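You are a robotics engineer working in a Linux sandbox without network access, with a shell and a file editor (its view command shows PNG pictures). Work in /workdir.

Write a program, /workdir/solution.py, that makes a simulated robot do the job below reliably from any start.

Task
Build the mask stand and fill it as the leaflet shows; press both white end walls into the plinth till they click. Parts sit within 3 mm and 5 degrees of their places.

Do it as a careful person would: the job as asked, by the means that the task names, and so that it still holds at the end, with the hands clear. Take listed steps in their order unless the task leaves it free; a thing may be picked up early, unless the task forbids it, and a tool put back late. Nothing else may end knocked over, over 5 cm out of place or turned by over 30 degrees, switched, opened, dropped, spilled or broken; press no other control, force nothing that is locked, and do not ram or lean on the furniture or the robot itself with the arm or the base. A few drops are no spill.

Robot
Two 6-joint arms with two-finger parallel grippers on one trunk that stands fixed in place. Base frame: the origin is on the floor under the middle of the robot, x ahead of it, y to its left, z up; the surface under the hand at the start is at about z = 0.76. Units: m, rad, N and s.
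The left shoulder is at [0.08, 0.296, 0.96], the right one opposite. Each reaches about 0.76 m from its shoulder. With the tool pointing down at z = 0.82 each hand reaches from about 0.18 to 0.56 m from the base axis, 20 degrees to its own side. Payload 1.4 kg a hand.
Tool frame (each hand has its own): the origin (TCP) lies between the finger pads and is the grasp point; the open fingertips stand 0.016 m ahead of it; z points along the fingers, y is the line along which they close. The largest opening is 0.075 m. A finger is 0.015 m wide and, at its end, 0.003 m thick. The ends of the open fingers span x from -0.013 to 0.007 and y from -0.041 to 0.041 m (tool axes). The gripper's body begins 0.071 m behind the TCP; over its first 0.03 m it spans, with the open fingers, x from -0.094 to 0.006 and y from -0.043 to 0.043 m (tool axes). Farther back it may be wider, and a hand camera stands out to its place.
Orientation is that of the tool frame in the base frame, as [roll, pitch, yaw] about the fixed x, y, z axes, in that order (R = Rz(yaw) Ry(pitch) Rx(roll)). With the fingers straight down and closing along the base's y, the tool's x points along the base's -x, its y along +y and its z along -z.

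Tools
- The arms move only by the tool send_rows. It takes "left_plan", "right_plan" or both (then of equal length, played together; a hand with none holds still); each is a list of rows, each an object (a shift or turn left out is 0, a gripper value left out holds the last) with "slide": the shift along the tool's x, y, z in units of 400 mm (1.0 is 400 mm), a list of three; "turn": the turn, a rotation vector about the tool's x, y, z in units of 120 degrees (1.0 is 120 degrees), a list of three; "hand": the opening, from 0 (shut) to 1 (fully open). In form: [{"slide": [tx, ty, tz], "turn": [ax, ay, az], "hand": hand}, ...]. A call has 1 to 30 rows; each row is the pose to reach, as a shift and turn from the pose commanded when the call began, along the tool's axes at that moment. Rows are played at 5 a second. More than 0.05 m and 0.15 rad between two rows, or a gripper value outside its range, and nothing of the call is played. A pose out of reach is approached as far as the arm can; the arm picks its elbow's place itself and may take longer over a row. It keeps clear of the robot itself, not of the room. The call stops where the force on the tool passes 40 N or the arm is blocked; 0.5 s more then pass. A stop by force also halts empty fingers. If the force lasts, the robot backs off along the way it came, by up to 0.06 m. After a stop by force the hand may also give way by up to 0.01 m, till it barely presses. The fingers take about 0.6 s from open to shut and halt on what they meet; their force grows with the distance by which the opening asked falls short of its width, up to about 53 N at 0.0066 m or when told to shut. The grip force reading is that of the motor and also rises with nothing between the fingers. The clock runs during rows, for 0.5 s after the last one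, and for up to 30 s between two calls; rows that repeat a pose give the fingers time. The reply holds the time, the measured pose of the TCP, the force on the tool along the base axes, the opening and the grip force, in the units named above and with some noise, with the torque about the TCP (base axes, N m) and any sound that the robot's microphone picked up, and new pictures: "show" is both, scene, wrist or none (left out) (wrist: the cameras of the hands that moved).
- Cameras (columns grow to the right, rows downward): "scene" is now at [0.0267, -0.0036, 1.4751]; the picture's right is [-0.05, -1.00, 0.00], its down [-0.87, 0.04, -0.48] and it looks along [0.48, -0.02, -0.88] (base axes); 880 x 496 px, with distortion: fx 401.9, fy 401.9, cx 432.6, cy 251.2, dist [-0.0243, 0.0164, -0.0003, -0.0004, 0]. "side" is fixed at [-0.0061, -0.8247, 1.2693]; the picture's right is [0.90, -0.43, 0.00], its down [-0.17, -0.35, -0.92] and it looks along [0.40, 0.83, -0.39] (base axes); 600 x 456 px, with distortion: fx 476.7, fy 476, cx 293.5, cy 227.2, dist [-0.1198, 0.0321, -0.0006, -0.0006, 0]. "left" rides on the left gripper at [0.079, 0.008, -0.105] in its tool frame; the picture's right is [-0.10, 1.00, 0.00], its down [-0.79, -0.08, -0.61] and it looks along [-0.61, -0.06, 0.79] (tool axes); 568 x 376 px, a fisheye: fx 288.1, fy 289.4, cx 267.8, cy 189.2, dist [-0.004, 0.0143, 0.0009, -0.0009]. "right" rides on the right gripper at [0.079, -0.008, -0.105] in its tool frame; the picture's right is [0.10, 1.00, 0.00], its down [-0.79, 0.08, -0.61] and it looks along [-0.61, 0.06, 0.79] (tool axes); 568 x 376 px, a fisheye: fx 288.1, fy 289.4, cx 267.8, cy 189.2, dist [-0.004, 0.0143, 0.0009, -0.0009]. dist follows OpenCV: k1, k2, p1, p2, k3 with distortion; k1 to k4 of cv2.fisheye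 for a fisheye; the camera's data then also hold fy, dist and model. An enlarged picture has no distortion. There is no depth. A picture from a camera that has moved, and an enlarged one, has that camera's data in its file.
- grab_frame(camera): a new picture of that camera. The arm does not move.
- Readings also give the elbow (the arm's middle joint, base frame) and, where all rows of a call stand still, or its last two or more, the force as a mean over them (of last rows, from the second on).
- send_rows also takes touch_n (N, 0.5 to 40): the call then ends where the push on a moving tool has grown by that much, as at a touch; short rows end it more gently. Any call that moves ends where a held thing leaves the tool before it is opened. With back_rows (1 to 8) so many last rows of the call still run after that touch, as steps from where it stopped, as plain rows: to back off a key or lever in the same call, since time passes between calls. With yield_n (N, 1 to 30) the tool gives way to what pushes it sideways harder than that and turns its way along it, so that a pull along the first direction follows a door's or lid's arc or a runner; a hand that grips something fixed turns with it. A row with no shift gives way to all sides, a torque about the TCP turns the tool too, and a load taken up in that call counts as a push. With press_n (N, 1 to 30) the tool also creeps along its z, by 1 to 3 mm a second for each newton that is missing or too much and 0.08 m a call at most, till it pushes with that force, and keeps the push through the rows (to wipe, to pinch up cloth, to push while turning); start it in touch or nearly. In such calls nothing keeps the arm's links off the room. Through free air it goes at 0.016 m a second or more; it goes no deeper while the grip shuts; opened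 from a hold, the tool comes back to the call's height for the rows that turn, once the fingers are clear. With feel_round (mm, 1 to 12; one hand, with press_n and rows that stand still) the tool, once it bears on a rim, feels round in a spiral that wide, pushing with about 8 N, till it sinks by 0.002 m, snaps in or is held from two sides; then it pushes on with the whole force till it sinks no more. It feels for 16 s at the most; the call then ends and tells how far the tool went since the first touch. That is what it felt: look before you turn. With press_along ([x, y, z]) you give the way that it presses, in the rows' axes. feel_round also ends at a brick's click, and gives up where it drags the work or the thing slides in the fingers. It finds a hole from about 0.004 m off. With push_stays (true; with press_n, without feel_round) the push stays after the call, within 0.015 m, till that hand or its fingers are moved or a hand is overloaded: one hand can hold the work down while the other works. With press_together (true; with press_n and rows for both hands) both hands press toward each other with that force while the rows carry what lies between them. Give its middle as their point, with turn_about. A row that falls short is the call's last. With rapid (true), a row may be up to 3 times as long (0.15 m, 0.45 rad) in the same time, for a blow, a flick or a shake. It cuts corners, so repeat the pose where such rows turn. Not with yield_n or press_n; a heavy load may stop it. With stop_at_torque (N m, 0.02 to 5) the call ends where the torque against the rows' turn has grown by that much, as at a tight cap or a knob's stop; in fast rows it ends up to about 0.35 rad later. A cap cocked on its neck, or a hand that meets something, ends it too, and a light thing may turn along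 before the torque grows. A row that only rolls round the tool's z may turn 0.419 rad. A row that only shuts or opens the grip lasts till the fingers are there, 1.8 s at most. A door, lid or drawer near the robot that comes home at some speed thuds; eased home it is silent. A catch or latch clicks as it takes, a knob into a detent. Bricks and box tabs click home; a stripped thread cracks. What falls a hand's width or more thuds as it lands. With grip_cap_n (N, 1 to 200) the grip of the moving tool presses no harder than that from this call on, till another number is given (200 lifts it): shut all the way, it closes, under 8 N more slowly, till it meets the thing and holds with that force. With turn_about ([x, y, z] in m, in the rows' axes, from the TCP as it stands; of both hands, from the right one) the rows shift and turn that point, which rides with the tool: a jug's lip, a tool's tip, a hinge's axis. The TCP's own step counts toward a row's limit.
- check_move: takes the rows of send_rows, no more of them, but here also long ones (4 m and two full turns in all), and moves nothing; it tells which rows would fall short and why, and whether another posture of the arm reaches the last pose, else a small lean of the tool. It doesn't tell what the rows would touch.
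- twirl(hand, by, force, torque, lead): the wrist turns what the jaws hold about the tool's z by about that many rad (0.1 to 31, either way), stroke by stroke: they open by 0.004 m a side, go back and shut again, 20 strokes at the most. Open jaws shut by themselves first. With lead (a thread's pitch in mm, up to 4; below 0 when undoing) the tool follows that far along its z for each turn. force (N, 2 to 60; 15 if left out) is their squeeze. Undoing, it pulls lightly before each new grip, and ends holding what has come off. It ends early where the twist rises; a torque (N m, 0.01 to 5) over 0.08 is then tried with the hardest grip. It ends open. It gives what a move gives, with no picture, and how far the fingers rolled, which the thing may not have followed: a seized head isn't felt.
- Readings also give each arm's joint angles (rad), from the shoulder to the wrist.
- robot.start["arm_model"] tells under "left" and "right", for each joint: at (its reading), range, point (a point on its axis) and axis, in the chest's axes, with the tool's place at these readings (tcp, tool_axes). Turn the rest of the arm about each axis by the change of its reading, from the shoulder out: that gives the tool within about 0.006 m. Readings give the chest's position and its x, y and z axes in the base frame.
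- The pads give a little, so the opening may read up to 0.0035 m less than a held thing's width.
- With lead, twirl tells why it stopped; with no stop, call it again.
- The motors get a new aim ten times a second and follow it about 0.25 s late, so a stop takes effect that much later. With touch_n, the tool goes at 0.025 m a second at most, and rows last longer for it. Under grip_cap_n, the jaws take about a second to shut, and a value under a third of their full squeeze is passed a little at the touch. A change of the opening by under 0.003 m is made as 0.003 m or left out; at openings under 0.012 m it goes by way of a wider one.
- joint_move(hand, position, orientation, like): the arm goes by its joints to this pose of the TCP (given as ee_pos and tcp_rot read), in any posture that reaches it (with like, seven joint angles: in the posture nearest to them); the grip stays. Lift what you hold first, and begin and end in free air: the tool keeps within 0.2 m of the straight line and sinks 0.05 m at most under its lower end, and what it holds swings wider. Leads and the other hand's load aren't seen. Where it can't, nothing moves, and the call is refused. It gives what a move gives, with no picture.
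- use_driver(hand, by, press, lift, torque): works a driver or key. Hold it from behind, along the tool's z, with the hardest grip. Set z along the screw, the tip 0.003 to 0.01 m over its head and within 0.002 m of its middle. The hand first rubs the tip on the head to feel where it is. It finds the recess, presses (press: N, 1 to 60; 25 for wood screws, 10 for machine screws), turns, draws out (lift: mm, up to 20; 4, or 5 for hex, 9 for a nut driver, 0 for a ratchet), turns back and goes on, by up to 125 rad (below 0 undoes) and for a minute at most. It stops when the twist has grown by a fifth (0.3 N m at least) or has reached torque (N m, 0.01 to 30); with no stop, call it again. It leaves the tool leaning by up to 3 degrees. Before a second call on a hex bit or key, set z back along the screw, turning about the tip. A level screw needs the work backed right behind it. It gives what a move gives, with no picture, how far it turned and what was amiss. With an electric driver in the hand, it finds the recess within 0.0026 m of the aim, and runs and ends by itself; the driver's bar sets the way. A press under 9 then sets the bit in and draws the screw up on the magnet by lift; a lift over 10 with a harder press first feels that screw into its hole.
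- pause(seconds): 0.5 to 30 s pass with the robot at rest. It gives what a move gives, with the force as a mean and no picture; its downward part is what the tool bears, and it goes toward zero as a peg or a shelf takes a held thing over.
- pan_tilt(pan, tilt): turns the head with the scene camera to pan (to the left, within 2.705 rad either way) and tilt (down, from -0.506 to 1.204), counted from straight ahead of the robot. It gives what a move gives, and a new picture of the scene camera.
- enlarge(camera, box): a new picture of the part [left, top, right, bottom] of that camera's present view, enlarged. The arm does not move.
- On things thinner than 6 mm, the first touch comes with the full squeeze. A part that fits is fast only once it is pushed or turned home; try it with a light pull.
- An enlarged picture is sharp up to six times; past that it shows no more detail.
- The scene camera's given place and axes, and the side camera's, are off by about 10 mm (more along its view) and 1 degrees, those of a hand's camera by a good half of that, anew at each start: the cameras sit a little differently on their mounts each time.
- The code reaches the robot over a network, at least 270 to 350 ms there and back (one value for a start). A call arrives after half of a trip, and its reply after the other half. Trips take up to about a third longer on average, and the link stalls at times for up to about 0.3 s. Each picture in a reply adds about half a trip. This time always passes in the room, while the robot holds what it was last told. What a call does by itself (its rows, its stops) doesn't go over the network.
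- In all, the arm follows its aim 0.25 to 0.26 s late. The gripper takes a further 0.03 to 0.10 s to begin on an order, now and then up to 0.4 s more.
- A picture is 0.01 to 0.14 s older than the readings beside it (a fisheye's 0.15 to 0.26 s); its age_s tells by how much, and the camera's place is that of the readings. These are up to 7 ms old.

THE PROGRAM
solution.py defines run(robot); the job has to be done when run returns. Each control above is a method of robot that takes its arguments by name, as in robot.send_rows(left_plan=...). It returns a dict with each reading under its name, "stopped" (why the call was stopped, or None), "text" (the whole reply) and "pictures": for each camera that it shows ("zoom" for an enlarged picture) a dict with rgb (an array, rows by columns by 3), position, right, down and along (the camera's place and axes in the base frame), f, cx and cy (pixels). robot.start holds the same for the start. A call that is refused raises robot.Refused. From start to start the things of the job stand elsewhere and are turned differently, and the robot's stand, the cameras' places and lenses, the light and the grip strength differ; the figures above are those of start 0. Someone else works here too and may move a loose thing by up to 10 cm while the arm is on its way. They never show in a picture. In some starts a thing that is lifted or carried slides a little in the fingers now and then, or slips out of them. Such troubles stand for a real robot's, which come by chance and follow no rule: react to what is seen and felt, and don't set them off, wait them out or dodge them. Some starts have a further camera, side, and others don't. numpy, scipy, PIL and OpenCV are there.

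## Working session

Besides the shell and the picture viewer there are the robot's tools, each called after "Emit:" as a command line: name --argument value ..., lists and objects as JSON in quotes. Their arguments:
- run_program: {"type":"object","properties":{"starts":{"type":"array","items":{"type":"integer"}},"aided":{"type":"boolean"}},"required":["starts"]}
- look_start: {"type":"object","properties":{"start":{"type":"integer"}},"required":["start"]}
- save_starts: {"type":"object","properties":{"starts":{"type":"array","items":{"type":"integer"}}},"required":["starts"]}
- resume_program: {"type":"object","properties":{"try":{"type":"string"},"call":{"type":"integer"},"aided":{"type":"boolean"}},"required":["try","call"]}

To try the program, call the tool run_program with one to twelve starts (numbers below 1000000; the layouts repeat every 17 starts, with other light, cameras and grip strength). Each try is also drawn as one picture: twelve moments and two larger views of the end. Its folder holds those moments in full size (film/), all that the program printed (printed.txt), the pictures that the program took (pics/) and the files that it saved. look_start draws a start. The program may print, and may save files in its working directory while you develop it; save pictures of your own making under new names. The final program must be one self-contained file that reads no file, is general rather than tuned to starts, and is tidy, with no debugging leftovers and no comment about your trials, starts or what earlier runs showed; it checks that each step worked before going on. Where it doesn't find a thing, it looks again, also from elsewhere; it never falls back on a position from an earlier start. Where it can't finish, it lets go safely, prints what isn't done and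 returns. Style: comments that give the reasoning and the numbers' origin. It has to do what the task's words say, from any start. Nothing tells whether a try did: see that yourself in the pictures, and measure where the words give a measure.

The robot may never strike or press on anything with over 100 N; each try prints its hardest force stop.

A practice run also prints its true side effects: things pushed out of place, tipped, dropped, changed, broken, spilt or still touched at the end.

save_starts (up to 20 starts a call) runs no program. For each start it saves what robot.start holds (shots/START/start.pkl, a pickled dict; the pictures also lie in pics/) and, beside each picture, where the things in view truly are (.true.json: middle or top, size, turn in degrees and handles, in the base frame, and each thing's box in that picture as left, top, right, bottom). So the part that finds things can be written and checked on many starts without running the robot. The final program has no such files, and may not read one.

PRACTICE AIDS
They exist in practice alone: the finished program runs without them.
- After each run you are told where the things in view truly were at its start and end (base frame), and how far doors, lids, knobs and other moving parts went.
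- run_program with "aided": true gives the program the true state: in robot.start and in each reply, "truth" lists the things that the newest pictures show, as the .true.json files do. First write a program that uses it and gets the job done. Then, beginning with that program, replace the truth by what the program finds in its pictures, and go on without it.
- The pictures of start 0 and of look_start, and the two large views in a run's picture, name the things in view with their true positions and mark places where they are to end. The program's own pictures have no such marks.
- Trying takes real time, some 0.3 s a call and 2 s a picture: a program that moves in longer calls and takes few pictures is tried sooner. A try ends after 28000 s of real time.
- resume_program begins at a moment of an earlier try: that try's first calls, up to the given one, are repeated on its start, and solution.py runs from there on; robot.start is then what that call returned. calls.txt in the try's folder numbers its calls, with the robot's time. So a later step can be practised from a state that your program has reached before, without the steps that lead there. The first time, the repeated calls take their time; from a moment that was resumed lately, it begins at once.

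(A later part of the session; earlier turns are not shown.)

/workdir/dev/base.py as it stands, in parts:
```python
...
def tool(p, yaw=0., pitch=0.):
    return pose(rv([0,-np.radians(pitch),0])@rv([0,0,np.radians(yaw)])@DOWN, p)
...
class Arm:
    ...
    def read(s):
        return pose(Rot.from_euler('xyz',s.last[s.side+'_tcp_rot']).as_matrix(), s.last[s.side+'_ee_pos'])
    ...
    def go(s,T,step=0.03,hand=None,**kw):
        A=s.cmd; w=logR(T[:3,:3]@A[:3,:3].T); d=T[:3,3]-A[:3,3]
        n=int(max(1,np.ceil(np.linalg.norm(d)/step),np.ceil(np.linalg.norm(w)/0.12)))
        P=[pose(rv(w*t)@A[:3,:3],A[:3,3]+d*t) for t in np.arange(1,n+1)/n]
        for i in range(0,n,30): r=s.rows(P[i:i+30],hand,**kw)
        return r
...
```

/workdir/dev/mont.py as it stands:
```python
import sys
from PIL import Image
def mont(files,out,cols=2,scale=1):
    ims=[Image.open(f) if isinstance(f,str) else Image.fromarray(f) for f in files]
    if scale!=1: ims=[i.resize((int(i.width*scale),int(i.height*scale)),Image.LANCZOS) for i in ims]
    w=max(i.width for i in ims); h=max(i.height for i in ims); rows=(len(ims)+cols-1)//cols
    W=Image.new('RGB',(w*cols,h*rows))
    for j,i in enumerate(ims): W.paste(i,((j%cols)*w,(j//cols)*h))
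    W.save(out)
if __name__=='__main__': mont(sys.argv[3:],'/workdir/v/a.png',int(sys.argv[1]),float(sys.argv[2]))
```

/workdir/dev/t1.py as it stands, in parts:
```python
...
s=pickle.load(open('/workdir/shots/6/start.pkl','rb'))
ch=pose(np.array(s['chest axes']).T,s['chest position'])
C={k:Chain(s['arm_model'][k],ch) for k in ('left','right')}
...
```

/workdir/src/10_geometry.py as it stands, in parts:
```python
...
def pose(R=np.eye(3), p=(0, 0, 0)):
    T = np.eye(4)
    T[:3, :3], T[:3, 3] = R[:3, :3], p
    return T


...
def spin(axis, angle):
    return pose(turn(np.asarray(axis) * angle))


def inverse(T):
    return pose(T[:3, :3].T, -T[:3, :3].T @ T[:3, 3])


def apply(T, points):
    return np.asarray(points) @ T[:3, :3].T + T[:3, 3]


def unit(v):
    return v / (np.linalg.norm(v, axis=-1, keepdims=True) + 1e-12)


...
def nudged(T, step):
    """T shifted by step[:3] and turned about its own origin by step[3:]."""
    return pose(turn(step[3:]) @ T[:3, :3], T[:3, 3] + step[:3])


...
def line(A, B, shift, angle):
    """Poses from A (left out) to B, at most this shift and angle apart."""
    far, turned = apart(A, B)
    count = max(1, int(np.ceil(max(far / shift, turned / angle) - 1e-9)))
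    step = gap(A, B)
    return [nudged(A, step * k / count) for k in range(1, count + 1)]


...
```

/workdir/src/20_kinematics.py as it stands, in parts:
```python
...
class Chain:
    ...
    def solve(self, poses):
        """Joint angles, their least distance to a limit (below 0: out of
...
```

```bash
cd /workdir; cat > src/30_shapes.py <<'EOF'


# ----------------------------------------------------------------- shapes

class Shape:
    """A solid made of boxes less box-shaped cuts, with points on its edges.

    Boxes are (x0, x1, y0, y1, z0, z1) in millimetres. Edges are rounded with
    the radius given, which moves their place in a picture a little.
    """

    SPACING = 1.5 * MM

    def __init__(self, solids, cuts=(), radius=0.5):
        self.radius = radius * MM
        every = np.array(list(solids) + list(cuts), float).reshape(-1, 3, 2)
        grid = [np.unique(every[:, a]) for a in range(3)]
        full = np.zeros([len(g) - 1 for g in grid], bool)
        for k, box in enumerate(every):
            cells = [slice(*np.searchsorted(g, b)) for g, b in zip(grid, box)]
            full[tuple(cells)] = k < len(solids)
        grid = [g * MM for g in grid]
        self.low = np.array([g[0] for g in grid])
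        self.high = np.array([g[-1] for g in grid])
        self.size = self.high - self.low
        self.middle = (self.high + self.low) / 2
        self.boxes = self._merge(full, grid)
        self._sample_edges(full, grid)

    @staticmethod
    def _merge(full, grid):
        """Cover the filled cells with few boxes, for ray tests."""
        boxes, todo = [], full.copy()
        while todo.any():
            low = np.argwhere(todo)[0]
            high = low + 1
            for a in np.argsort(full.shape):
                while high[a] < full.shape[a]:
                    more = high + np.eye(3, dtype=int)[a]
                    if not full[tuple(map(slice, low, more))].all():
                        break
                    high = more
            todo[tuple(map(slice, low, high))] = False
            boxes.append([[g[i] for g, i in zip(grid, end)]
                          for end in (low, high)])
        return np.array(boxes)

    def _sample_edges(self, full, grid):
        """An edge runs where one or three of four cells round it are full."""
        rows = []
        for a in range(3):
            b, c = (a + 1) % 3, (a + 2) % 3
            cells = np.pad(full.transpose(a, b, c), 1).astype(int)
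            for j, k in np.ndindex(len(grid[b]), len(grid[c])):
                round_it = cells[:, j:j + 2, k:k + 2].reshape(-1, 4)
                kind = round_it @ [1, 2, 4, 8]
                ends = np.flatnonzero(np.diff(kind))
                for i, stop in zip(ends, ends[1:]):
                    four = round_it[i + 1]
                    if four.sum() not in (1, 3):
                        continue
                    convex = four.sum() == 1
                    odd = np.argmax(four == convex)
                    sign = -1 if convex else 1
                    sides = (sign * (2 * (odd // 2) - 1) * np.eye(3)[b],
                             sign * (2 * (odd % 2) - 1) * np.eye(3)[c])
                    first = grid[a][i] + self.radius + 0.5 * MM
                    last = grid[a][stop] - self.radius - 0.5 * MM
                    count = max(1, int((last - first) / self.SPACING))
                    for t in (np.arange(count) + 0.5) / count:
                        p = np.zeros(3)
                        p[[a, b, c]] = (first + t * (last - first),
                                        grid[b][j], grid[c][k])
                        rows.append(np.r_[p, np.eye(3)[a], *sides, convex])
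        rows = np.array(rows)
        self.points, self.along, self.face_a, self.face_b = np.split(
            rows[:, :12], 4, 1)
        self.convex = rows[:, 12] > 0
        # An evenly spread number for each point, to thin the points out by.
        self.rank = (np.arange(len(rows)) * 0.618034) % 1

    def outline(self, eye):
        """Where the rounded edges appear from an eye in the shape's frame,
        which of them face it, and which of those bound the silhouette."""
        ray = unit(eye - self.points)
        a = np.sum(ray * self.face_a, 1)
        b = np.sum(ray * self.face_b, 1)
        out = unit(self.face_a + self.face_b)
        # A face seen almost edge-on is too thin to show both of its edges.
        rim = self.convex & (np.minimum(a, b) < 0.02)
        facing = np.where(self.convex, np.maximum(a, b) > 0.02,
                          np.minimum(a, b) > 0.1)
        across = unit(np.cross(ray, self.along))
        across *= np.sign(np.sum(across * out, 1))[:, None]
        bulge = np.where(rim[:, None], across, out) - self.face_a - self.face_b
        points = self.points + self.radius * self.convex[:, None] * bulge
        return points, out, facing, rim

    def hides(self, points, eye):
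        """Whether the solid lies between an eye and each of the points."""
        with np.errstate(divide="ignore", invalid="ignore"):
            t = (self.boxes[:, :, None] - points) / (eye - points)
        enter, leave = t.min(1).max(2), t.max(1).min(2)
        return ((enter < leave) & (leave > 0) & (enter < 1)).any(0)

    def distance(self, points):
        """Distance of points from the solid; below 0 inside one of its boxes."""
        d = np.maximum(self.boxes[:, 0, None] - points,
                       points - self.boxes[:, 1, None])
        outside = np.linalg.norm(np.maximum(d, 0), axis=2)
        return (outside + np.minimum(d.max(2), 0)).min(0)


def block(thick, long, z0, z1, x=0.0, y=0.0):
    return (x - thick / 2, x + thick / 2, y - long / 2, y + long / 2, z0, z1)
EOF
cat > src/40_vision.py <<'EOF'


# ----------------------------------------------------- fitting to pictures

class Body:
    """A thing or a camera with a pose in the room."""

    def __init__(self, name, shape=None, T=None):
        self.name, self.shape, self.T = name, shape, T


class View:
    """An enlarged (so undistorted) picture and the camera that took it."""

    def __init__(self, picture, camera):
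        self.camera = camera
        self.f = picture["f"]
        # cx and cy count from the picture's corner, arrays from pixel centres.
        self.centre = np.array([picture["cx"], picture["cy"]]) - 0.5
        self.rgb = np.asarray(picture["rgb"], np.float32)
        self.size = np.array(self.rgb.shape[1::-1])
        smooth = cv2.GaussianBlur(self.rgb, (0, 0), 1.0)
        self.slopes = [cv2.Sobel(smooth, -1, *d, scale=1 / 8)
                       for d in ((1, 0), (0, 1))]
        # Most of a picture is plain, so the median slope is its grain.
        self.grain = np.median(np.linalg.norm(self.slopes[0], axis=2)) + 0.1
        self.blockers = []  # (shape, pose) of robot parts in the way

    def project(self, points):
        local = apply(inverse(self.camera.T), points)
        depth = np.maximum(local[..., 2:], 1e-3)
        return self.f * local[..., :2] / depth + self.centre, local[..., 2]

    def holds(self, pixels, border=3):
        return ((pixels > border) & (pixels < self.size - 1 - border)).all(-1)

    def hidden(self, points, solids):
        eye = self.camera.T[:3, 3]
        hidden = np.zeros(len(points), bool)
        for shape, T in solids + self.blockers:
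            back = inverse(T)
            hidden[~hidden] = shape.hides(apply(back, points[~hidden]),
                                          apply(back, eye))
        return hidden


def read_pixels(image, pixels):
    grid = np.asarray(pixels, np.float32)
    flat = grid.reshape(-1, 2)
    spare = -len(flat) % 256  # remap takes maps under 32768 rows only
    flat = np.pad(flat, ((0, spare), (0, 0))).reshape(-1, 256, 2)
    got = cv2.remap(image, flat, None, cv2.INTER_LINEAR,
                    borderMode=cv2.BORDER_REPLICATE)
    got = got.reshape(flat.shape[0] * 256, -1)[:grid.size // 2]
    return got.reshape(grid.shape[:-1] + image.shape[2:])


class Marks:
    """The points of one body's edges that one view should show."""

    PITCH = 6  # pixels between the points used

    def __init__(self, view, body, solids):
        self.view, self.body = view, body
        shape, T = body.shape, body.T
        eye = apply(inverse(T), view.camera.T[:3, 3])
        local, out, facing, rim = shape.outline(eye)
        points = apply(T, local)
        pixels, depth = view.project(points)
        run = view.project(apply(T, local + shape.along * shape.SPACING))[0]
        run -= pixels
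        keep = (facing & (depth > 0.03) & view.holds(pixels)
                & (shape.rank < np.linalg.norm(run, axis=1) / self.PITCH))
        lifted = apply(T, shape.points[keep] + out[keep] * 0.2 * MM)
        keep[keep] = ~view.hidden(lifted, solids)
        self.index, self.rim = np.flatnonzero(keep), rim[keep]
        self.points, self.pixels = points[keep], pixels[keep]
        self.normals = unit(run[keep])[:, ::-1] * [1, -1]
        # Pixels that each point moves across its edge for a metre's shift.
        off = (self.pixels - view.centre) / view.f
        slope = np.c_[self.normals, -np.sum(self.normals * off, 1)]
        self.gain = slope @ view.camera.T[:3, :3].T * view.f / depth[keep, None]

    def __len__(self):
        return len(self.points)

    def jacobian(self, free):
        J = np.zeros((len(self), 6 * len(free)))
        for body, sign in ((self.body, 1), (self.view.camera, -1)):
            if body in free:
                k = 6 * free.index(body)
                arm = self.points - body.T[:3, 3]
                J[:, k:k + 6] += sign * np.c_[self.gain, np.cross(arm, self.gain)]
        return J

    def edges(self, reach, most=8):
        """Offsets and strengths (0 to 1) of the picture's edges that run
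        past each point, within so many pixels."""
        steps = np.arange(-reach - 1, reach + 2)
        n = self.normals[:, None]
        across = np.zeros((len(self), len(steps), 3), np.float32)
        along = across.copy()
        for side in (-2, 0, 2):
            where = (self.pixels[:, None] + n * steps[:, None]
                     + side * n[..., ::-1] * [1, -1])
            gx, gy = (read_pixels(s, where) for s in self.view.slopes)
            across += (gx * n[..., :1] + gy * n[..., 1:]) / 3
            along += (gx * n[..., 1:] - gy * n[..., :1]) / 3
        size = np.linalg.norm(across, axis=2)
        before, here, after = size[:, :-2], size[:, 1:-1], size[:, 2:]
        clear = (here - 2 * np.linalg.norm(along, axis=2)[:, 1:-1]
                 - 1.2 * self.view.grain)
        clear = np.maximum(clear, 0) * (here >= before) * (here > after)
        strength = clear / (clear + 2.0)
        curve = np.minimum(before - 2 * here + after, -1e-6)
        offset = steps[1:-1] + np.clip((before - after) / (2 * curve), -1, 1)
        best = np.argsort(-strength, 1)[:, :most]
        pad = ((0, 0), (0, most - best.shape[1]))
        return (np.pad(np.take_along_axis(offset, best, 1), pad),
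                np.pad(np.take_along_axis(strength, best, 1), pad))


class Prior:
    """A body is expected at a pose, in the room or relative to an anchor,
    give or take so many millimetres and degrees along the pose's own axes."""

    def __init__(self, body, T, mm, deg, anchor=None):
        self.body, self.T, self.anchor = body, T, anchor
        self.spread = np.r_[np.ones(3) * mm * MM, np.ones(3) * deg * DEG]

    def rows(self, free):
        wanted = self.T if self.anchor is None else self.anchor.T @ self.T
        scale = np.kron(np.eye(2), wanted[:3, :3].T) / self.spread[:, None]
        J = np.zeros((6, 6 * len(free)))
        if self.body in free:
            k = 6 * free.index(self.body)
            J[:, k:k + 6] = scale
        if self.anchor in free:
            k = 6 * free.index(self.anchor)
            lever = np.eye(6)
            lever[:3, 3:] = np.cross(wanted[:3, 3] - self.anchor.T[:3, 3],
                                     np.eye(3))
            J[:, k:k + 6] -= scale @ lever
        return J, scale @ gap(wanted, self.body.T)


EDGE_NOISE = 1.0  # pixels; neighbouring points err alike, so it is generous
STRAY = 0.25      # an edge this weak and right on the spot counts for half


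def match(offsets, strengths, moved, blur):
    """For each point, where its edge lies and how sure that is."""
    near = strengths * np.exp(-0.5 * ((offsets - moved[..., None]) / blur) ** 2)
    total = near.sum(-1) + 1e-9
    return (near * offsets).sum(-1) / total, total / (total + STRAY)


def fit_once(marks, free, priors, reach, tries, rng):
    """One linearised fit. Edges are matched softly, first widely and then
    narrowly, from several guesses at once; the best match is taken."""
    J = np.vstack([m.jacobian(free) for m in marks])
    P, miss = (np.concatenate(a) for a in zip(*(p.rows(free) for p in priors)))
    held, pull = P.T @ P, -P.T @ miss
    loose = np.linalg.inv(held)
    if reach is None:
        wander = np.sqrt(np.sum(J @ loose * J, 1))
        reach = int(np.clip(2.5 * np.percentile(wander, 80), 4, 60))
    offsets, strengths = (np.vstack(a) for a in
                          zip(*(m.edges(reach) for m in marks)))
    steps = rng.multivariate_normal(loose @ pull, loose, tries,
                                    method="cholesky")
    steps[0] = 0
    first = reach / (3 if tries == 1 else 5)
    for blur in np.geomspace(max(first, 1.2), 0.8, 10):
        aim, sure = match(offsets, strengths, steps @ J.T, blur)
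        weight = sure / max(EDGE_NOISE, blur) ** 2
        H = (J.T * weight[:, None]) @ J + held
        steps = np.linalg.solve(H, ((weight * aim) @ J + pull)[..., None])[..., 0]
    sure = match(offsets, strengths, steps @ J.T, 1.0)[1]
    cost = np.sum((steps @ P.T + miss) ** 2, 1)
    best = np.argmax(sure.sum(1) - 1.5 * cost)
    for body, step in zip(free, steps[best].reshape(-1, 6)):
        body.T = nudged(body.T, step)
    return np.split(sure[best], np.cumsum([len(m) for m in marks])[:-1]), H[best]


class Fit:
    """Moves the free bodies till the edges of the seen ones match the views.
    All of the solids can hide edges."""

    def __init__(self, views, seen, solids, free, priors, tries=24):
        rng = np.random.default_rng(0)
        self.marks, self.sure, self.free, self.H = [], [], free, None
        rounds = [(None, tries), (6, 1), (3, 1)] if tries else [(4, 1), (3, 1)]
        for reach, count in rounds:
            placed = [(b.shape, b.T) for b in solids]
            marks = [Marks(v, b, placed) for v in views for b in seen
                     if b in free or v.camera in free]
            self.marks = [m for m in marks if len(m)]
            if not self.marks:
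                self.sure = []
                return
            self.sure, self.H = fit_once(self.marks, free, priors, reach,
                                         count, rng)

    def support(self, body=None, view=None):
        """How many points found their edge, and which share of all that is."""
        sure = [s for m, s in zip(self.marks, self.sure)
                if body in (None, m.body) and view in (None, m.view)]
        found = np.concatenate(sure + [[]]) > 0.4
        return found.sum(), found.sum() / max(len(found), 1)
EOF
cat > dev/lib.py <<'EOF'
import pickle,glob,json,sys,os,time
from PIL import Image
def load(*names):
    for f in sorted(glob.glob('/workdir/src/*.py')):
        if not names or os.path.basename(f)[:2] in names: exec(compile(open(f).read(),f,'exec'),globals())
def campose(p): return pose(Rotation.from_matrix(np.stack([p['right'],p['down'],p['along']],1)).as_matrix(),p['position'])
def readpic(f):
    p=json.load(open(f[:-4]+'.json')); p['rgb']=np.array(Image.open(f).convert('RGB')); return p
def draw(view,bodies,solids=None,scale=1):
    im=cv2.resize(view.rgb.astype(np.uint8),None,fx=scale,fy=scale,interpolation=cv2.INTER_CUBIC)
    placed=[(b.shape,b.T) for b in (solids or bodies)]
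    for b in bodies:
        m=Marks(view,b,placed)
        if not len(m): continue
        o,s=m.edges(3); sure=match(o,s,np.zeros(len(m)),1.0)[1]
        for p,k in zip(m.pixels,sure):
            cv2.circle(im,tuple((((p+0.5)*scale-0.5)*16).astype(int)),int(14),(0,255,0) if k>0.4 else (255,0,0),-1,cv2.LINE_AA,4)
    return im
from mont import mont
EOF
cat > dev/t2.py <<'EOF'
import lib; lib.load('10','20','30','40')
from lib import *
np.set_printoptions(precision=3,suppress=True,linewidth=200)
WALL=Shape([block(14,112,0,130)],[block(4.5,6,14,130,x,y) for x in(-4.75,4.75) for y in(-47,0,47)]+[block(14,14,118,130)],0.5)
PLINTH=Shape([block(128,232,0,22)],[block(113.5,15.5,8,22,0,y) for y in(-98,98)],1.0)
RAIL=Shape([block(12,236,0,44)],[block(12,17,0,12,0,y) for y in(-98,98)],0.7)
BOARD=Shape([block(310,680,-11,0)],[],0.5)
z=0.7705
B=[Body('board',BOARD,at(0.465,-0.02,z)),Body('plinth',PLINTH,at(0.425,-0.03,z)),Body('w1',WALL,at(0.405,-0.21,z)@spin(Z,90*DEG)),Body('w2',WALL,at(0.405,-0.295,z)@spin(Z,90*DEG)),
 Body('rail',RAIL,at(0.553,-0.051,z)@spin(Z,4*DEG)),
 Body('green',Shape([block(4,189,0,46)]),at(0.35,0.217,z)),Body('orange',Shape([block(4,189,0,58)]),at(0.405,0.217,z)),Body('blue',Shape([block(4,189,0,70)]),at(0.46,0.217,z)),
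 Body('yellow',Shape([block(32,150,0,85)],[],2),at(0.527,0.175,z)@spin(Z,-5*DEG)),Body('bundle',Shape([block(32,175,0,92)],[],2),at(0.587,0.215,z))]
V=[]
for f in sorted(glob.glob('/workdir/runs/005*/pics/*zoom.png'))+sorted(glob.glob('/workdir/runs/002*/pics/*zoom.png'))[5:]:
    p=readpic(f); T=campose(p); c=Body('cam',None,T); v=View(p,c); V.append(v); v.T0=T
    t=time.time(); sc=T[2,3]>1.4
    F=Fit([v],B,B,[c],[Prior(c,T,8,1 if sc else 2.5)],tries=100)
    F=Fit([v],B,B,[c],[Prior(c,c.T,3,.7)],tries=30)
    g=gap(T,c.T); print(f[-12:],g[:3]/MM,g[3:]/DEG,F.support(),round(time.time()-t,2),v.grain)
mont([draw(v,B) for v in V[:8]],'/workdir/v/a.png',4,0.8)
pickle.dump([v.camera.T for v in V],open('/workdir/dev/camsA.pkl','wb'))
EOF
cd dev; python3 t2.py
```

```text
050_zoom.png [-2.123  3.921 -5.347] [ 1.504 -1.861 -4.745] (np.int64(355), np.float64(0.9293193717277487)) 0.15 0.79635537
051_zoom.png [-3.595  4.387 -6.08 ] [ 1.444 -2.173 -4.775] (np.int64(924), np.float64(0.8206039076376554)) 0.33 0.80128515
056_zoom.png [-3.134  3.126 -5.789] [ 0.891 -2.528 -4.9  ] (np.int64(888), np.float64(0.8417061611374408)) 0.27 0.88514364
057_zoom.png [-3.138  2.943 -6.129] [ 0.99  -2.516 -4.928] (np.int64(638), np.float64(0.9011299435028248)) 0.21 0.8198162
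062_zoom.png [ 0.088 -0.068 -2.517] [ 0.845 -2.267 -4.696] (np.int64(568), np.float64(0.8045325779036827)) 0.21 1.0294975
067_zoom.png [-2.002  3.728 -3.214] [ 3.118 -1.997 -4.526] (np.int64(459), np.float64(0.9765957446808511)) 0.16 0.8216226
074_zoom.png [-1.309  5.296 -4.883] [ 1.261  1.028 -2.818] (np.int64(783), np.float64(0.8285714285714286)) 0.26 0.8423608
077_zoom.png [ 8.864  1.371 -5.073] [ 1.462 -0.076 -2.467] (np.int64(819), np.float64(0.8675847457627118)) 0.26 1.2645962
080_zoom.png [ 4.862 -1.01  -9.916] [ 1.052  0.709 -0.107] (np.int64(1430), np.float64(0.8635265700483091)) 0.42 0.8333441
006_zoom.png [ 7.935  0.985 -7.737] [ 0.91   0.997 -0.167] (np.int64(631), np.float64(0.9279411764705883)) 0.23 0.61684275
007_zoom.png [  4.085  -0.001 -10.592] [ 0.925  0.657 -0.052] (np.int64(1022), np.float64(0.9419354838709677)) 0.3 0.68071413
008_zoom.png [  5.79   -4.06  -10.615] [ 1.244  0.758 -0.004] (np.int64(901), np.float64(0.8773125608568647)) 0.3 0.74880826
009_zoom.png [  1.182  -1.674 -12.093] [ 1.042  0.437 -0.022] (np.int64(632), np.float64(0.9475262368815592)) 0.22 0.582902
010_zoom.png [ 2.639  0.615 -8.254] [ 0.939  0.675 -0.192] (np.int64(649), np.float64(0.6986006458557589)) 0.28 0.6810616
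```

View /workdir/v/a.png

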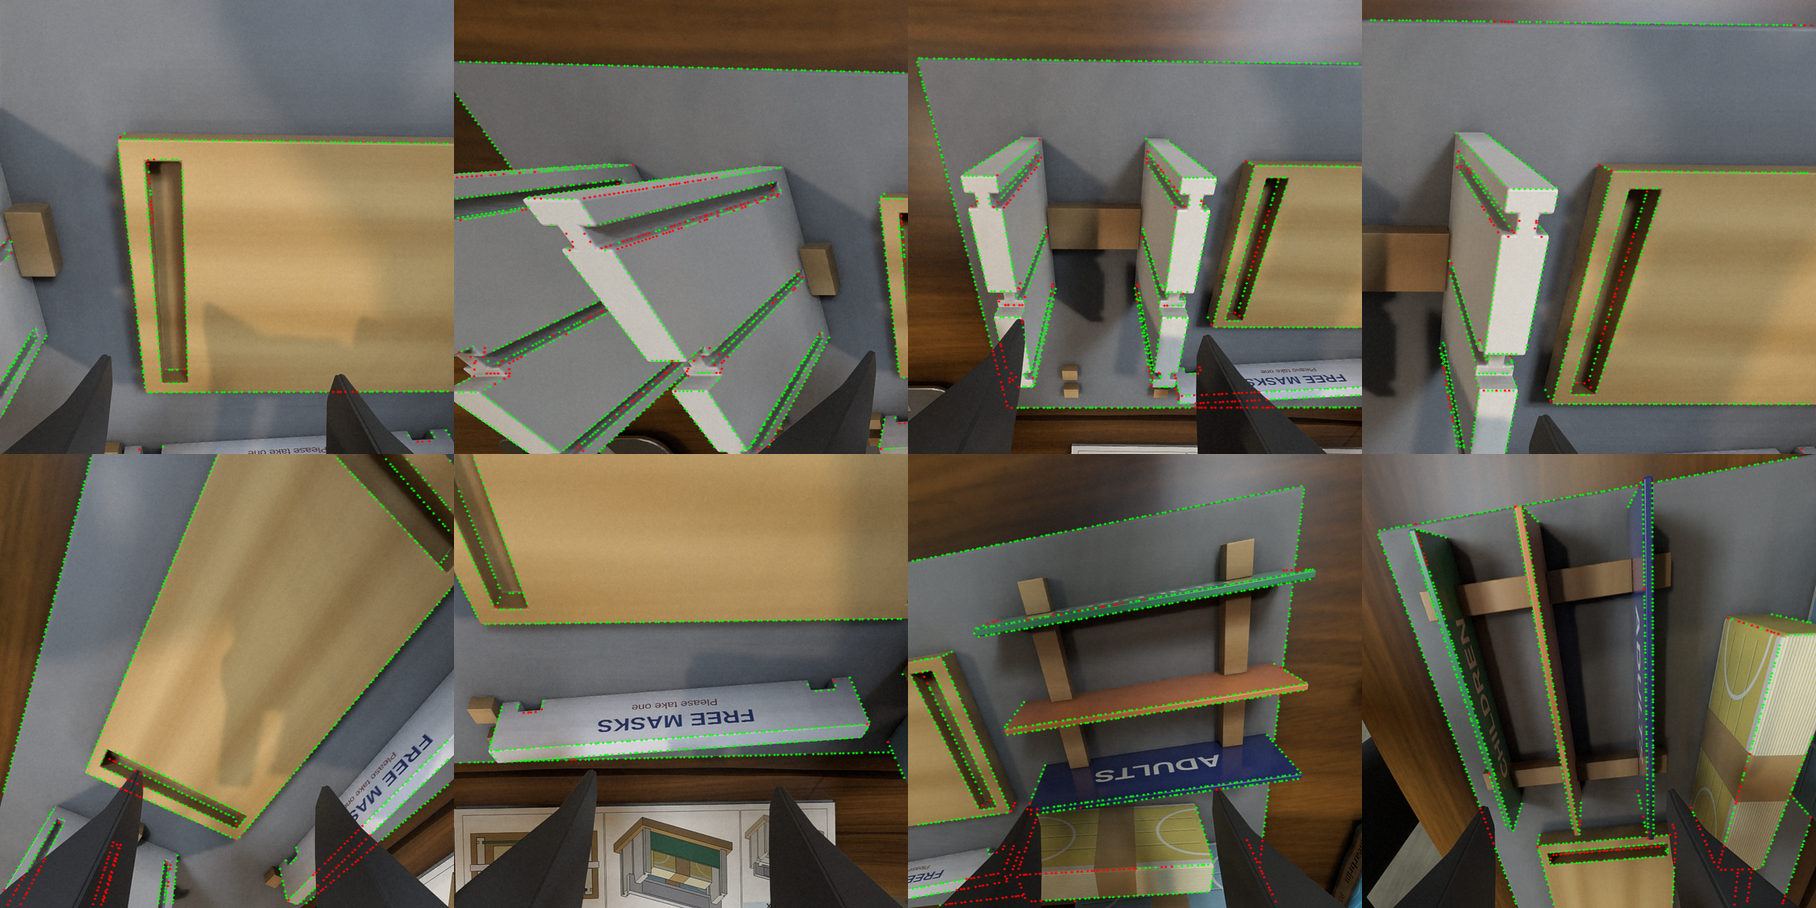

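```bash
cd /workdir/dev; cat > t3.py <<'EOF'
import lib; lib.load('10','20','30','40')
from lib import *
np.set_printoptions(precision=2,suppress=True,linewidth=200)
D=dict(gd=4.5,gw=6.2,gy=46.5,g0=14,nw=14,nz=119,sl=113.5,sw=15.5,sy=98,sz=8,rw=17,ry=98,rz=10,bt=10.5,pl=189,wr=0.5,pr=1.0,rr=0.7,br=2,nr=0.5,bw=310,bl=680,wt=14,wl=112)
def shapes(d):
    g=d['gd']; t=d['wt']
    W=Shape([block(t,d['wl'],0,130)],[(min(s*t/2,s*(t/2-g)),max(s*t/2,s*(t/2-g)),y-d['gw']/2,y+d['gw']/2,d['g0'],130) for s in(-1,1) for y in(-d['gy'],0,d['gy'])]+[block(t,d['nw'],d['nz'],130)],d['wr'])
    return dict(board=Shape([block(d['bw'],d['bl'],-d['bt'],0)],[],0.5),plinth=Shape([block(128,232,0,22)],[block(d['sl'],d['sw'],d['sz'],22,0,y) for y in(-d['sy'],d['sy'])],d['pr']),w1=W,w2=W,
     rail=Shape([block(12,236,0,44)],[block(12,d['rw'],0,d['rz'],0,y) for y in(-d['ry'],d['ry'])],d['rr']),
     green=Shape([block(4,d['pl'],0,46)],[],d['nr']),orange=Shape([block(4,d['pl'],0,58)],[],d['nr']),blue=Shape([block(4,d['pl'],0,70)],[],d['nr']),
     yellow=Shape([block(32,150,0,85)],[],d['br']),bundle=Shape([block(32,175,0,92)],[],d['br']))
z=0.7705
P=dict(board=at(0.465,-0.02,z),plinth=at(0.425,-0.03,z),w1=at(0.405,-0.21,z)@spin(Z,90*DEG),w2=at(0.405,-0.295,z)@spin(Z,90*DEG),rail=at(0.553,-0.051,z)@spin(Z,4*DEG),
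 green=at(0.35,0.217,z),orange=at(0.405,0.217,z),blue=at(0.46,0.217,z),yellow=at(0.527,0.175,z)@spin(Z,-5*DEG),bundle=at(0.587,0.215,z))
B=[Body(k,None,T) for k,T in P.items()]
cams=pickle.load(open('camsA.pkl','rb'))
V=[View(readpic(f),Body('cam',None,T)) for f,T in zip(sorted(glob.glob('/workdir/runs/005*/pics/*zoom.png'))+sorted(glob.glob('/workdir/runs/002*/pics/*zoom.png'))[5:],cams)]
free=B[1:]+[v.camera for v in V]
keys=list(D)
for it in range(7):
    S=shapes(D)
    for b in B: b.shape=S[b.name]
    S2=[shapes({**D,k:D[k]+1e-3}) for k in keys]
    pri=[Prior(b,P[b.name],[1,1,0.1],[0.05,0.05,1] if b.name not in('green','orange','blue') else [0.05,2,1]) for b in B[1:]]+[Prior(v.camera,v.camera.T,5,1) for v in V]
    placed=[(b.shape,b.T) for b in B]
    M=[m for v in V for b in B for m in [Marks(v,b,placed)] if len(m)]
    Js=[];O=[];W=[]
    for m in M:
        eye=apply(inverse(m.body.T),m.view.camera.T[:3,3]); p0=m.body.shape.outline(eye)[0]
        Jd=np.zeros((len(m),len(keys)))
        for j,s2 in enumerate(S2):
            p1=s2[m.body.name].outline(eye)[0]
            if len(p1)==len(p0): Jd[:,j]=np.clip(np.sum(m.gain*((p1-p0)[m.index]@m.body.T[:3,:3].T),1)/1e-3,-20,20)
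        o,s=m.edges(7 if it<3 else 3); aim,sure=match(o,s,np.zeros(len(m)),[3,2.5,2,1.2,1,.8,.8][it])
        Js.append(np.c_[m.jacobian(free),Jd]);O.append(aim);W.append(sure)
    J=np.vstack(Js);O=np.concatenate(O);W=np.concatenate(W)
    Pm,miss=(np.concatenate(a) for a in zip(*(p.rows(free) for p in pri))); Pm=np.c_[Pm,np.zeros((len(Pm),len(keys)))]
    H=(J.T*W)@J+Pm.T@Pm+np.diag(np.r_[np.zeros(6*len(free)),np.ones(len(keys))*.3])
    x=np.linalg.solve(H,(W*O)@J-Pm.T@miss)
    for b,s in zip(free,x[:6*len(free)].reshape(-1,6)): b.T=nudged(b.T,s)
    for k,d in zip(keys,x[6*len(free):]): D[k]+=d
    for k in('wr','pr','rr','nr'): D[k]=max(D[k],0.05)
    print(it,np.sqrt(np.sum(W*O*O)/W.sum()).round(3),(W>0.4).mean().round(3),{k:round(float(v),2) for k,v in D.items()})
for b in B: g=gap(P[b.name],b.T); print(b.name,g[:3]/MM,g[3:]/DEG)
pickle.dump([v.camera.T for v in V],open('camsB.pkl','wb'))
# rectified at block-top height
xs=np.arange(160,-160,-0.4);ys=np.arange(345,-345,-0.4)
pts=np.stack(np.broadcast_arrays(xs[:,None],ys[None],16.0),-1)*MM
im=read_pixels(V[8].rgb,V[8].project(apply(P['board'],pts))[0]).astype(np.uint8).copy()
for x in range(-150,151,50):
    r=int((160-x)/0.4); cv2.line(im,(0,r),(1725,r),(255,255,0),1); cv2.putText(im,str(x),(0,r),0,0.5,(255,255,255))
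for y in range(-300,301,50):
    c=int((345-y)/0.4); cv2.line(im,(c,0),(c,800),(255,255,0),1); cv2.putText(im,str(y),(c,12),0,0.5,(255,255,255))
Image.fromarray(im).save('/workdir/v/a.png')
EOF
python3 t3.py
```

```text
0 1.044 0.933 {'gd': 4.02, 'gw': 5.56, 'gy': 46.88, 'g0': 14.0, 'nw': 13.34, 'nz': 119.88, 'sl': 113.99, 'sw': 15.48, 'sy': 98.31, 'sz': 8.07, 'rw': 15.14, 'ry': 97.98, 'rz': 10.24, 'bt': 7.97, 'pl': 189.97, 'wr': 0.5, 'pr': 0.05, 'rr': 0.5, 'br': 2.0, 'nr': 1.99, 'bw': 310.25, 'bl': 680.42, 'wt': 13.93, 'wl': 111.92}
1 0.741 0.932 {'gd': 4.03, 'gw': 5.4, 'gy': 46.96, 'g0': 14.0, 'nw': 13.37, 'nz': 120.02, 'sl': 113.78, 'sw': 15.4, 'sy': 98.29, 'sz': 8.11, 'rw': 15.24, 'ry': 98.12, 'rz': 10.26, 'bt': 6.31, 'pl': 190.09, 'wr': 0.5, 'pr': 0.05, 'rr': 0.57, 'br': 2.0, 'nr': 2.16, 'bw': 310.0, 'bl': 680.19, 'wt': 13.92, 'wl': 111.74}
2 0.615 0.925 {'gd': 4.11, 'gw': 5.34, 'gy': 46.99, 'g0': 14.0, 'nw': 13.43, 'nz': 120.07, 'sl': 113.45, 'sw': 15.26, 'sy': 98.22, 'sz': 8.13, 'rw': 15.2, 'ry': 98.06, 'rz': 10.22, 'bt': 5.55, 'pl': 189.83, 'wr': 0.5, 'pr': 0.2, 'rr': 0.69, 'br': 2.0, 'nr': 1.85, 'bw': 309.53, 'bl': 679.94, 'wt': 13.92, 'wl': 111.6}
3 0.523 0.906 {'gd': 4.1, 'gw': 5.29, 'gy': 47.03, 'g0': 14.0, 'nw': 13.44, 'nz': 120.15, 'sl': 113.03, 'sw': 15.1, 'sy': 98.13, 'sz': 8.31, 'rw': 15.18, 'ry': 97.93, 'rz': 10.71, 'bt': 5.49, 'pl': 189.23, 'wr': 0.5, 'pr': 0.48, 'rr': 0.35, 'br': 2.0, 'nr': 1.31, 'bw': 309.25, 'bl': 679.64, 'wt': 13.91, 'wl': 111.55}
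4 0.454 0.887 {'gd': 4.12, 'gw': 5.28, 'gy': 47.04, 'g0': 14.0, 'nw': 13.42, 'nz': 120.19, 'sl': 112.9, 'sw': 15.07, 'sy': 98.1, 'sz': 8.41, 'rw': 15.27, 'ry': 97.92, 'rz': 10.94, 'bt': 5.76, 'pl': 189.01, 'wr': 0.5, 'pr': 0.53, 'rr': 0.15, 'br': 2.0, 'nr': 1.04, 'bw': 309.2, 'bl': 679.65, 'wt': 13.9, 'wl': 111.61}
5 0.404 0.865 {'gd': 4.12, 'gw': 5.28, 'gy': 47.05, 'g0': 14.0, 'nw': 13.4, 'nz': 120.25, 'sl': 112.93, 'sw': 15.09, 'sy': 98.1, 'sz': 8.43, 'rw': 15.34, 'ry': 97.93, 'rz': 11.02, 'bt': 6.44, 'pl': 188.95, 'wr': 0.5, 'pr': 0.48, 'rr': 0.09, 'br': 2.0, 'nr': 0.77, 'bw': 309.24, 'bl': 679.81, 'wt': 13.89, 'wl': 111.72}
6 0.378 0.866 {'gd': 4.12, 'gw': 5.29, 'gy': 47.05, 'g0': 14.0, 'nw': 13.4, 'nz': 120.29, 'sl': 112.97, 'sw': 15.1, 'sy': 98.1, 'sz': 8.46, 'rw': 15.35, 'ry': 97.94, 'rz': 11.03, 'bt': 6.86, 'pl': 188.93, 'wr': 0.5, 'pr': 0.45, 'rr': 0.07, 'br': 2.0, 'nr': 0.66, 'bw': 309.3, 'bl': 679.9, 'wt': 13.88, 'wl': 111.77}
board [0. 0. 0.] [0. 0. 0.]
plinth [ 0.18 -0.16  0.08] [ 0.04 -0.02 -0.  ]
w1 [ 0.16 -0.62  0.24] [0.01 0.06 0.  ]
w2 [ 0.3  -0.79  0.03] [-0.03  0.01  0.01]
rail [ 0.32 -0.22 -0.12] [ 0.01 -0.03 -0.2 ]
green [0.47 0.49 0.31] [ 0.   -0.42 -0.  ]
orange [ 0.45  0.52 -0.01] [ 0.   -0.08  0.02]
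blue [ 0.75  0.59 -0.11] [-0.03 -0.22 -0.07]
yellow [0.19 0.   0.04] [-0.01 -0.05 -0.31]
bundle [ 0.39  0.14 -0.06] [ 0.04 -0.01  0.01]
```

View /workdir/v/a.png

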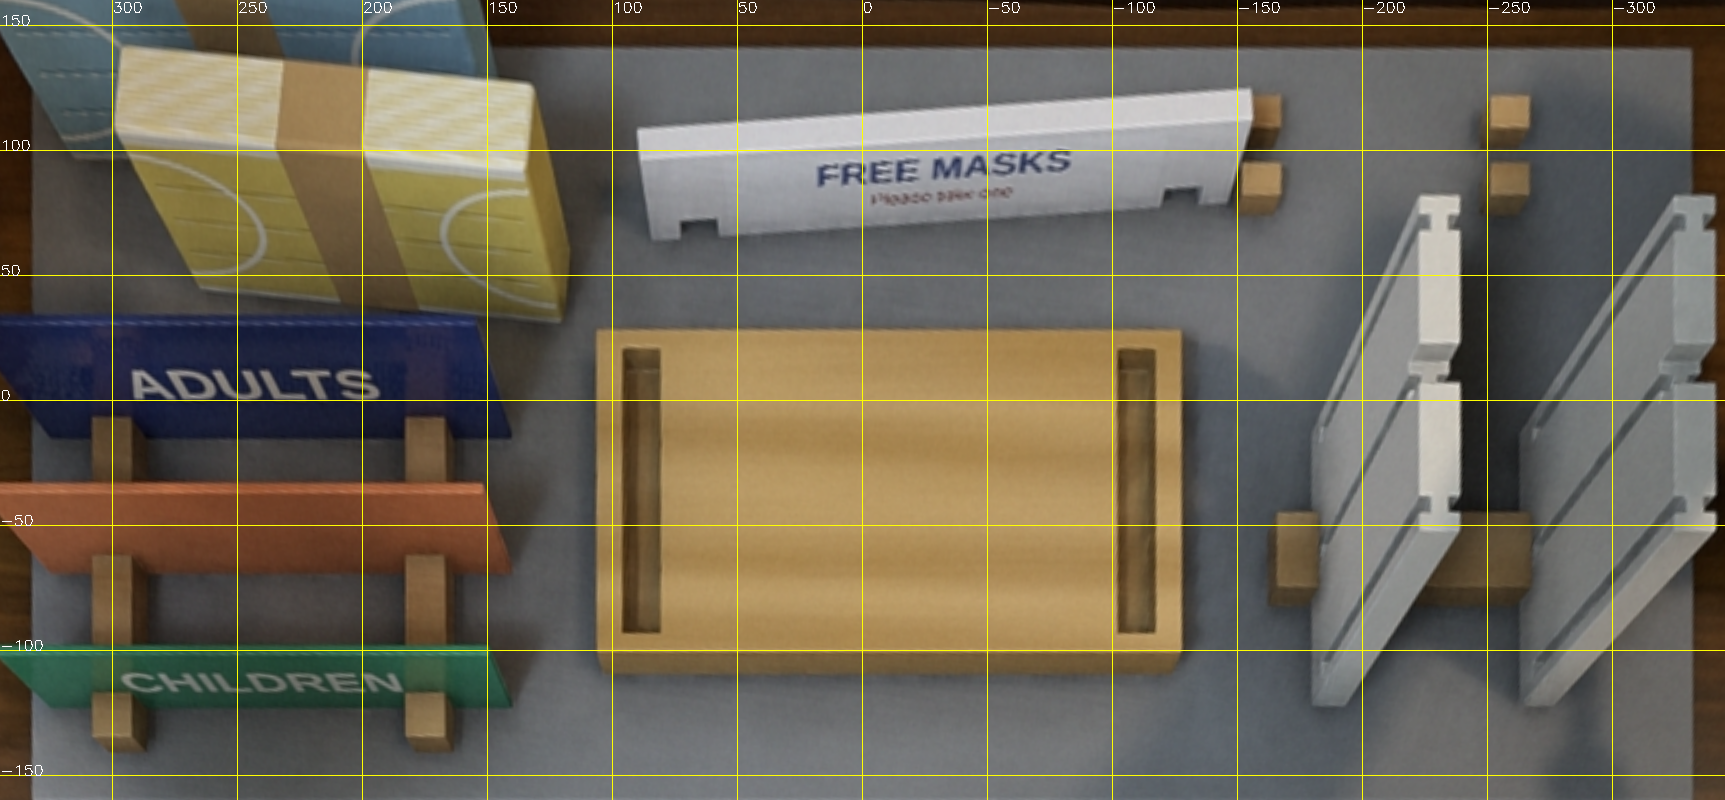

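```bash
cd /workdir; cat > src/35_parts.py <<'EOF'


# The parts, measured by fitting these models to close-ups. Each stands on its
# origin, with its thickness along x and its length along y.
SLOT_Y, SLOT_FLOOR, PLINTH_TOP = 98, 8, 22
GROOVE_X = 47
PLINTH = Shape([block(128, 232, 0, PLINTH_TOP)],
               [block(113, 15, SLOT_FLOOR, PLINTH_TOP, y=y)
                for y in (-SLOT_Y, SLOT_Y)])
WALL = Shape([block(14, 112, 0, 130)],
             [block(4, 5.2, 14, 130, x, y)
              for x in (-5, 5) for y in (-GROOVE_X, 0, GROOVE_X)]
             + [block(14, 13.2, 120, 130)])
RAIL = Shape([block(12, 236, 0, 44)],
             [block(12, 15.2, 0, 11, y=y) for y in (-SLOT_Y, SLOT_Y)])
PANELS = {colour: Shape([block(4, 189, 0, high)])
          for colour, high in (("blue", 70), ("orange", 58), ("green", 46))}
BUNDLES = {"blue": Shape([block(32, 175, 0, 92)], radius=2),
           "yellow": Shape([block(32, 150, 0, 85)], radius=2)}
# The parts board has its origin in the middle of its top. Its wooden blocks
# are the panels' rack and the holders for the walls and the rail.
BOARD_THICK = 10.5
BOARD = Shape([block(310, 680, -BOARD_THICK, 0)])
BLOCKS = Shape(
    [(x0, x1, y - 8, y + 8, 0, 16) for y in (175, 300)
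     for x0, x1 in ((-134, -117.5), (-112.5, -62.5), (-57.5, -7.5), (-2.5, 14))]
    + [(-75, -45, y0, y1, 0, 16) for y0, y1 in ((-182.5, -166.5), (-267.5, -197.5))]
    + [block(14, 16, 0, 16, x, y) for x in (88.5, 115.5) for y in (-160, -260)],
    radius=1)
TABLE_Z = 0.76
EOF
cat > solution.py <<'EOF'
import sys; sys.path.insert(0,'/workdir/dev')
from base import *
def run(robot):
    R=Arm(robot,'right'); L=Arm(robot,'left')
    log=[]
    def pic(cam,box,tag=''):
        r=robot.enlarge(camera=cam,box=box); log.append((cam,tag,r['pictures']['zoom'],{k:v for k,v in R.last.items() if k!='pictures'}))
    import json
    s=robot.start['pictures']['side']
    def sidebox(p,h=75):
        d=np.array(p)-s['position']; u=s['f']*(d@s['right'])/(d@s['along'])+s['cx']; v=s['f']*(d@s['down'])/(d@s['along'])+s['cy']
        return [int(u-h*1.3),max(0,int(v-h)),int(u+h*1.3),int(v+h)]
    pic('side',sidebox([0.44,-0.05,0.8],100))
    R.go(tool([0.36,-0.2,0.97]))
    for yaw,hand in ((-25,1),(65,1),(65,0)):
        R.go(tool([0.36,-0.07,0.97],yaw=yaw*0,pitch=10)); R.go(tool([0.34,-0.05,0.88],yaw=yaw),hand=hand); R.last=robot.pause(seconds=1.5)
        pic('right',[120,0,420,200],'g'); pic('side',sidebox([0.34,-0.05,0.98],105),'g')
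    pic('right',[220,110,330,220],'tip')
    R.go(tool([0.34,-0.05,0.88],yaw=0),hand=1);R.last=robot.pause(seconds=1.5)
    pic('right',[160,120,230,190],'tip');pic('right',[320,130,390,200],'tip')
    R.go(tool([0.34,-0.05,0.96],yaw=0,pitch=5))
    rng=np.random.default_rng(1)
    for p,yaw,pitch in [((0.36,-0.2,0.97),0,5),((0.45,-0.2,0.98),0,20),((0.55,-0.15,0.96),0,35),((0.42,0.05,0.95),0,30),((0.40,-0.05,0.95),90,10),((0.3,-0.05,0.95),90,0),((0.3,-0.2,0.96),-45,0),((0.42,-0.05,0.88),0,10)]:
        R.go(tool(p,yaw,pitch)); R.last=robot.pause(seconds=1); pic('right',[120,0,420,200],'b')
    T=R.cmd.copy()
    for d in [(6,0,0),(-6,0,0),(0,6,0),(0,-6,0),(0,0,6),(0,0,-6),(0,0,0)]:
        U=T.copy(); U[:3,3]+=np.array(d)*1e-3; R.rows([U]); R.last=robot.pause(seconds=0.5); pic('right',[120,0,420,200],'s')
    pickle.dump(log,open('log.pkl','wb'))
EOF
cat > dev/t4.py <<'EOF'
import lib; lib.load('10','20','30','35','40')
from lib import *
np.set_printoptions(precision=2,suppress=True,linewidth=200)
z=0.7705
B=[Body('board',BOARD,at(0.465,-0.02,z)),Body('blocks',BLOCKS,at(0.465,-0.02,z)),Body('plinth',PLINTH,at(0.425,-0.03,z)),Body('w1',WALL,at(0.405,-0.2105,z)@spin(Z,90*DEG)),Body('w2',WALL,at(0.405,-0.2955,z)@spin(Z,90*DEG)),
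 Body('rail',RAIL,at(0.553,-0.051,z)@spin(Z,3.8*DEG))]+[Body(c,PANELS[c],at(x,0.2175,z)) for c,x in(('green',.35),('orange',.405),('blue',.46))]
log=pickle.load(open(glob.glob('/workdir/runs/006*/log.pkl')[0],'rb'))
s=pickle.load(open('/workdir/shots/6/start.pkl','rb'))
rd=lambda t:pose(Rotation.from_euler('xyz',t['right_tcp_rot']).as_matrix(),t['right_ee_pos'])
mount=inverse(rd(s))@campose(s['right']); print(mount)
ims=[];side=None;out=[]
for cam,tag,p,r in log:
    T=campose(p); c=Body('cam',None,T); v=View(p,c)
    if tag=='tip': ims.append(p['rgb']); continue
    if cam=='side' and side is not None:
        c.T=side; im=v.rgb.copy(); im=(255*(im/255)**0.5).astype(np.uint8)
        ax=0 if len(ims)==0 else 1
        for a in range(-120,121,20):
            for zz in range(-260,21,20):
                q=np.zeros(3); q[ax]=a*MM; q[2]=zz*MM
                if ax==1: q[0]=-0.02
                u=v.project(apply(H,q))[0]; cv2.circle(im,tuple(u.astype(int)),2 if a==0 or zz==0 or a%100==0 and zz%100==0 else 1,(255,0,0) if a>=0 else (0,255,255),-1)
        ims.append(im); continue
    if cam=='right': c.T=nudged(T,np.r_[0,0,-0.004,np.array([1,-2,-4.7])*DEG])
    F=Fit([v],B,B,[c],[Prior(c,c.T,8,1.5)],tries=100); F=Fit([v],B,B,[c],[Prior(c,c.T,3,.7)],tries=30)
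    if cam=='side': side=c.T; mont([draw(v,B,scale=2)],'/workdir/v/b.png',1); continue
    H=c.T@inverse(mount); g=gap(T@inverse(mount),H); print(tag,g[:3]/MM,g[3:]/DEG,r['right_joint angles'],F.support()[1].round(2)); out.append((T@inverse(mount),H))
mont(ims,'/workdir/v/a.png',3)
pickle.dump(out,open('/workdir/dev/bias.pkl','wb'))
EOF
```

```text
(no output)
```

Emit:
run_program --starts '[6]'

```text
start 6: the program ran to its end; ended at 97 s after 68 calls; force stops 0; side effects: none; picture: runs/006_start6/film.png
truly, at the start (base frame, m): green panel middle [0.35, 0.217, 0.794], turned -90.0 degrees; orange panel middle [0.405, 0.217, 0.8], turned -90.0 degrees; blue panel middle [0.46, 0.217, 0.806], turned -90.0 degrees; yellow mask bundle middle [0.527, 0.175, 0.813], turned 85.0 degrees; blue mask bundle middle [0.587, 0.215, 0.817], turned -90.0 degrees; header rail middle [0.553, -0.051, 0.793], turned -86.0 degrees; grooved end wall middle [0.405, -0.21, 0.836], turned -90.0 degrees; grooved end wall middle [0.405, -0.295, 0.836], turned -90.0 degrees; mask stand plinth middle [0.425, -0.03, 0.782], turned -90.0 degrees; wet wipe pack middle [0.384, 0.488, 0.785], turned -40.0 degrees; grey parts board middle [0.465, -0.02, 0.773], turned -90.0 degrees; travel wipe sachet middle [0.403, 0.538, 0.815], turned -78.0 degrees; wet wipe pack middle [0.552, 0.509, 0.836], turned -7.0 degrees; kitchen scale tare button middle [0.604, -0.555, 0.779], slid to -0.0 (shut 0.0, open 0.002); wet wipe pack middle [0.464, 0.559, 0.785], turned -37.0 degrees
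truly, at the end (base frame, m): green panel middle [0.35, 0.217, 0.794], turned -90.0 degrees; orange panel middle [0.405, 0.217, 0.8], turned -90.0 degrees; blue panel middle [0.46, 0.217, 0.806], turned -90.0 degrees; yellow mask bundle middle [0.527, 0.175, 0.813], turned 85.0 degrees; blue mask bundle middle [0.587, 0.215, 0.817], turned -90.0 degrees; header rail middle [0.553, -0.051, 0.793], turned -86.0 degrees; grooved end wall middle [0.405, -0.21, 0.836], turned -90.0 degrees; grooved end wall middle [0.405, -0.295, 0.836], turned -90.0 degrees; mask stand plinth middle [0.425, -0.03, 0.782], turned -90.0 degrees; grey parts board middle [0.465, -0.02, 0.773], turned -90.0 degrees; wet wipe pack middle [0.384, 0.488, 0.785], turned -40.0 degrees; travel wipe sachet middle [0.403, 0.538, 0.815], turned -78.0 degrees; mask stand leaflet middle [0.803, -0.079, 0.893], turned -91.0 degrees; wet wipe pack middle [0.552, 0.509, 0.836], turned -7.0 degrees; wet wipe pack middle [0.464, 0.559, 0.785], turned -37.0 degrees
truly, parts that move: kitchen scale tare button slides from 0 (shut) to 2 (open) mm: -0 at the start, -0 to -0 on the way, -0 at the end
```

```bash
cd /workdir/dev; python3 t4.py
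```

```text
Traceback (most recent call last):
  File "/workdir/dev/t4.py", line 10, in <module>
    mount=inverse(rd(s))@campose(s['right']); print(mount)
                                 ~^^^^^^^^^
KeyError: 'right'
```

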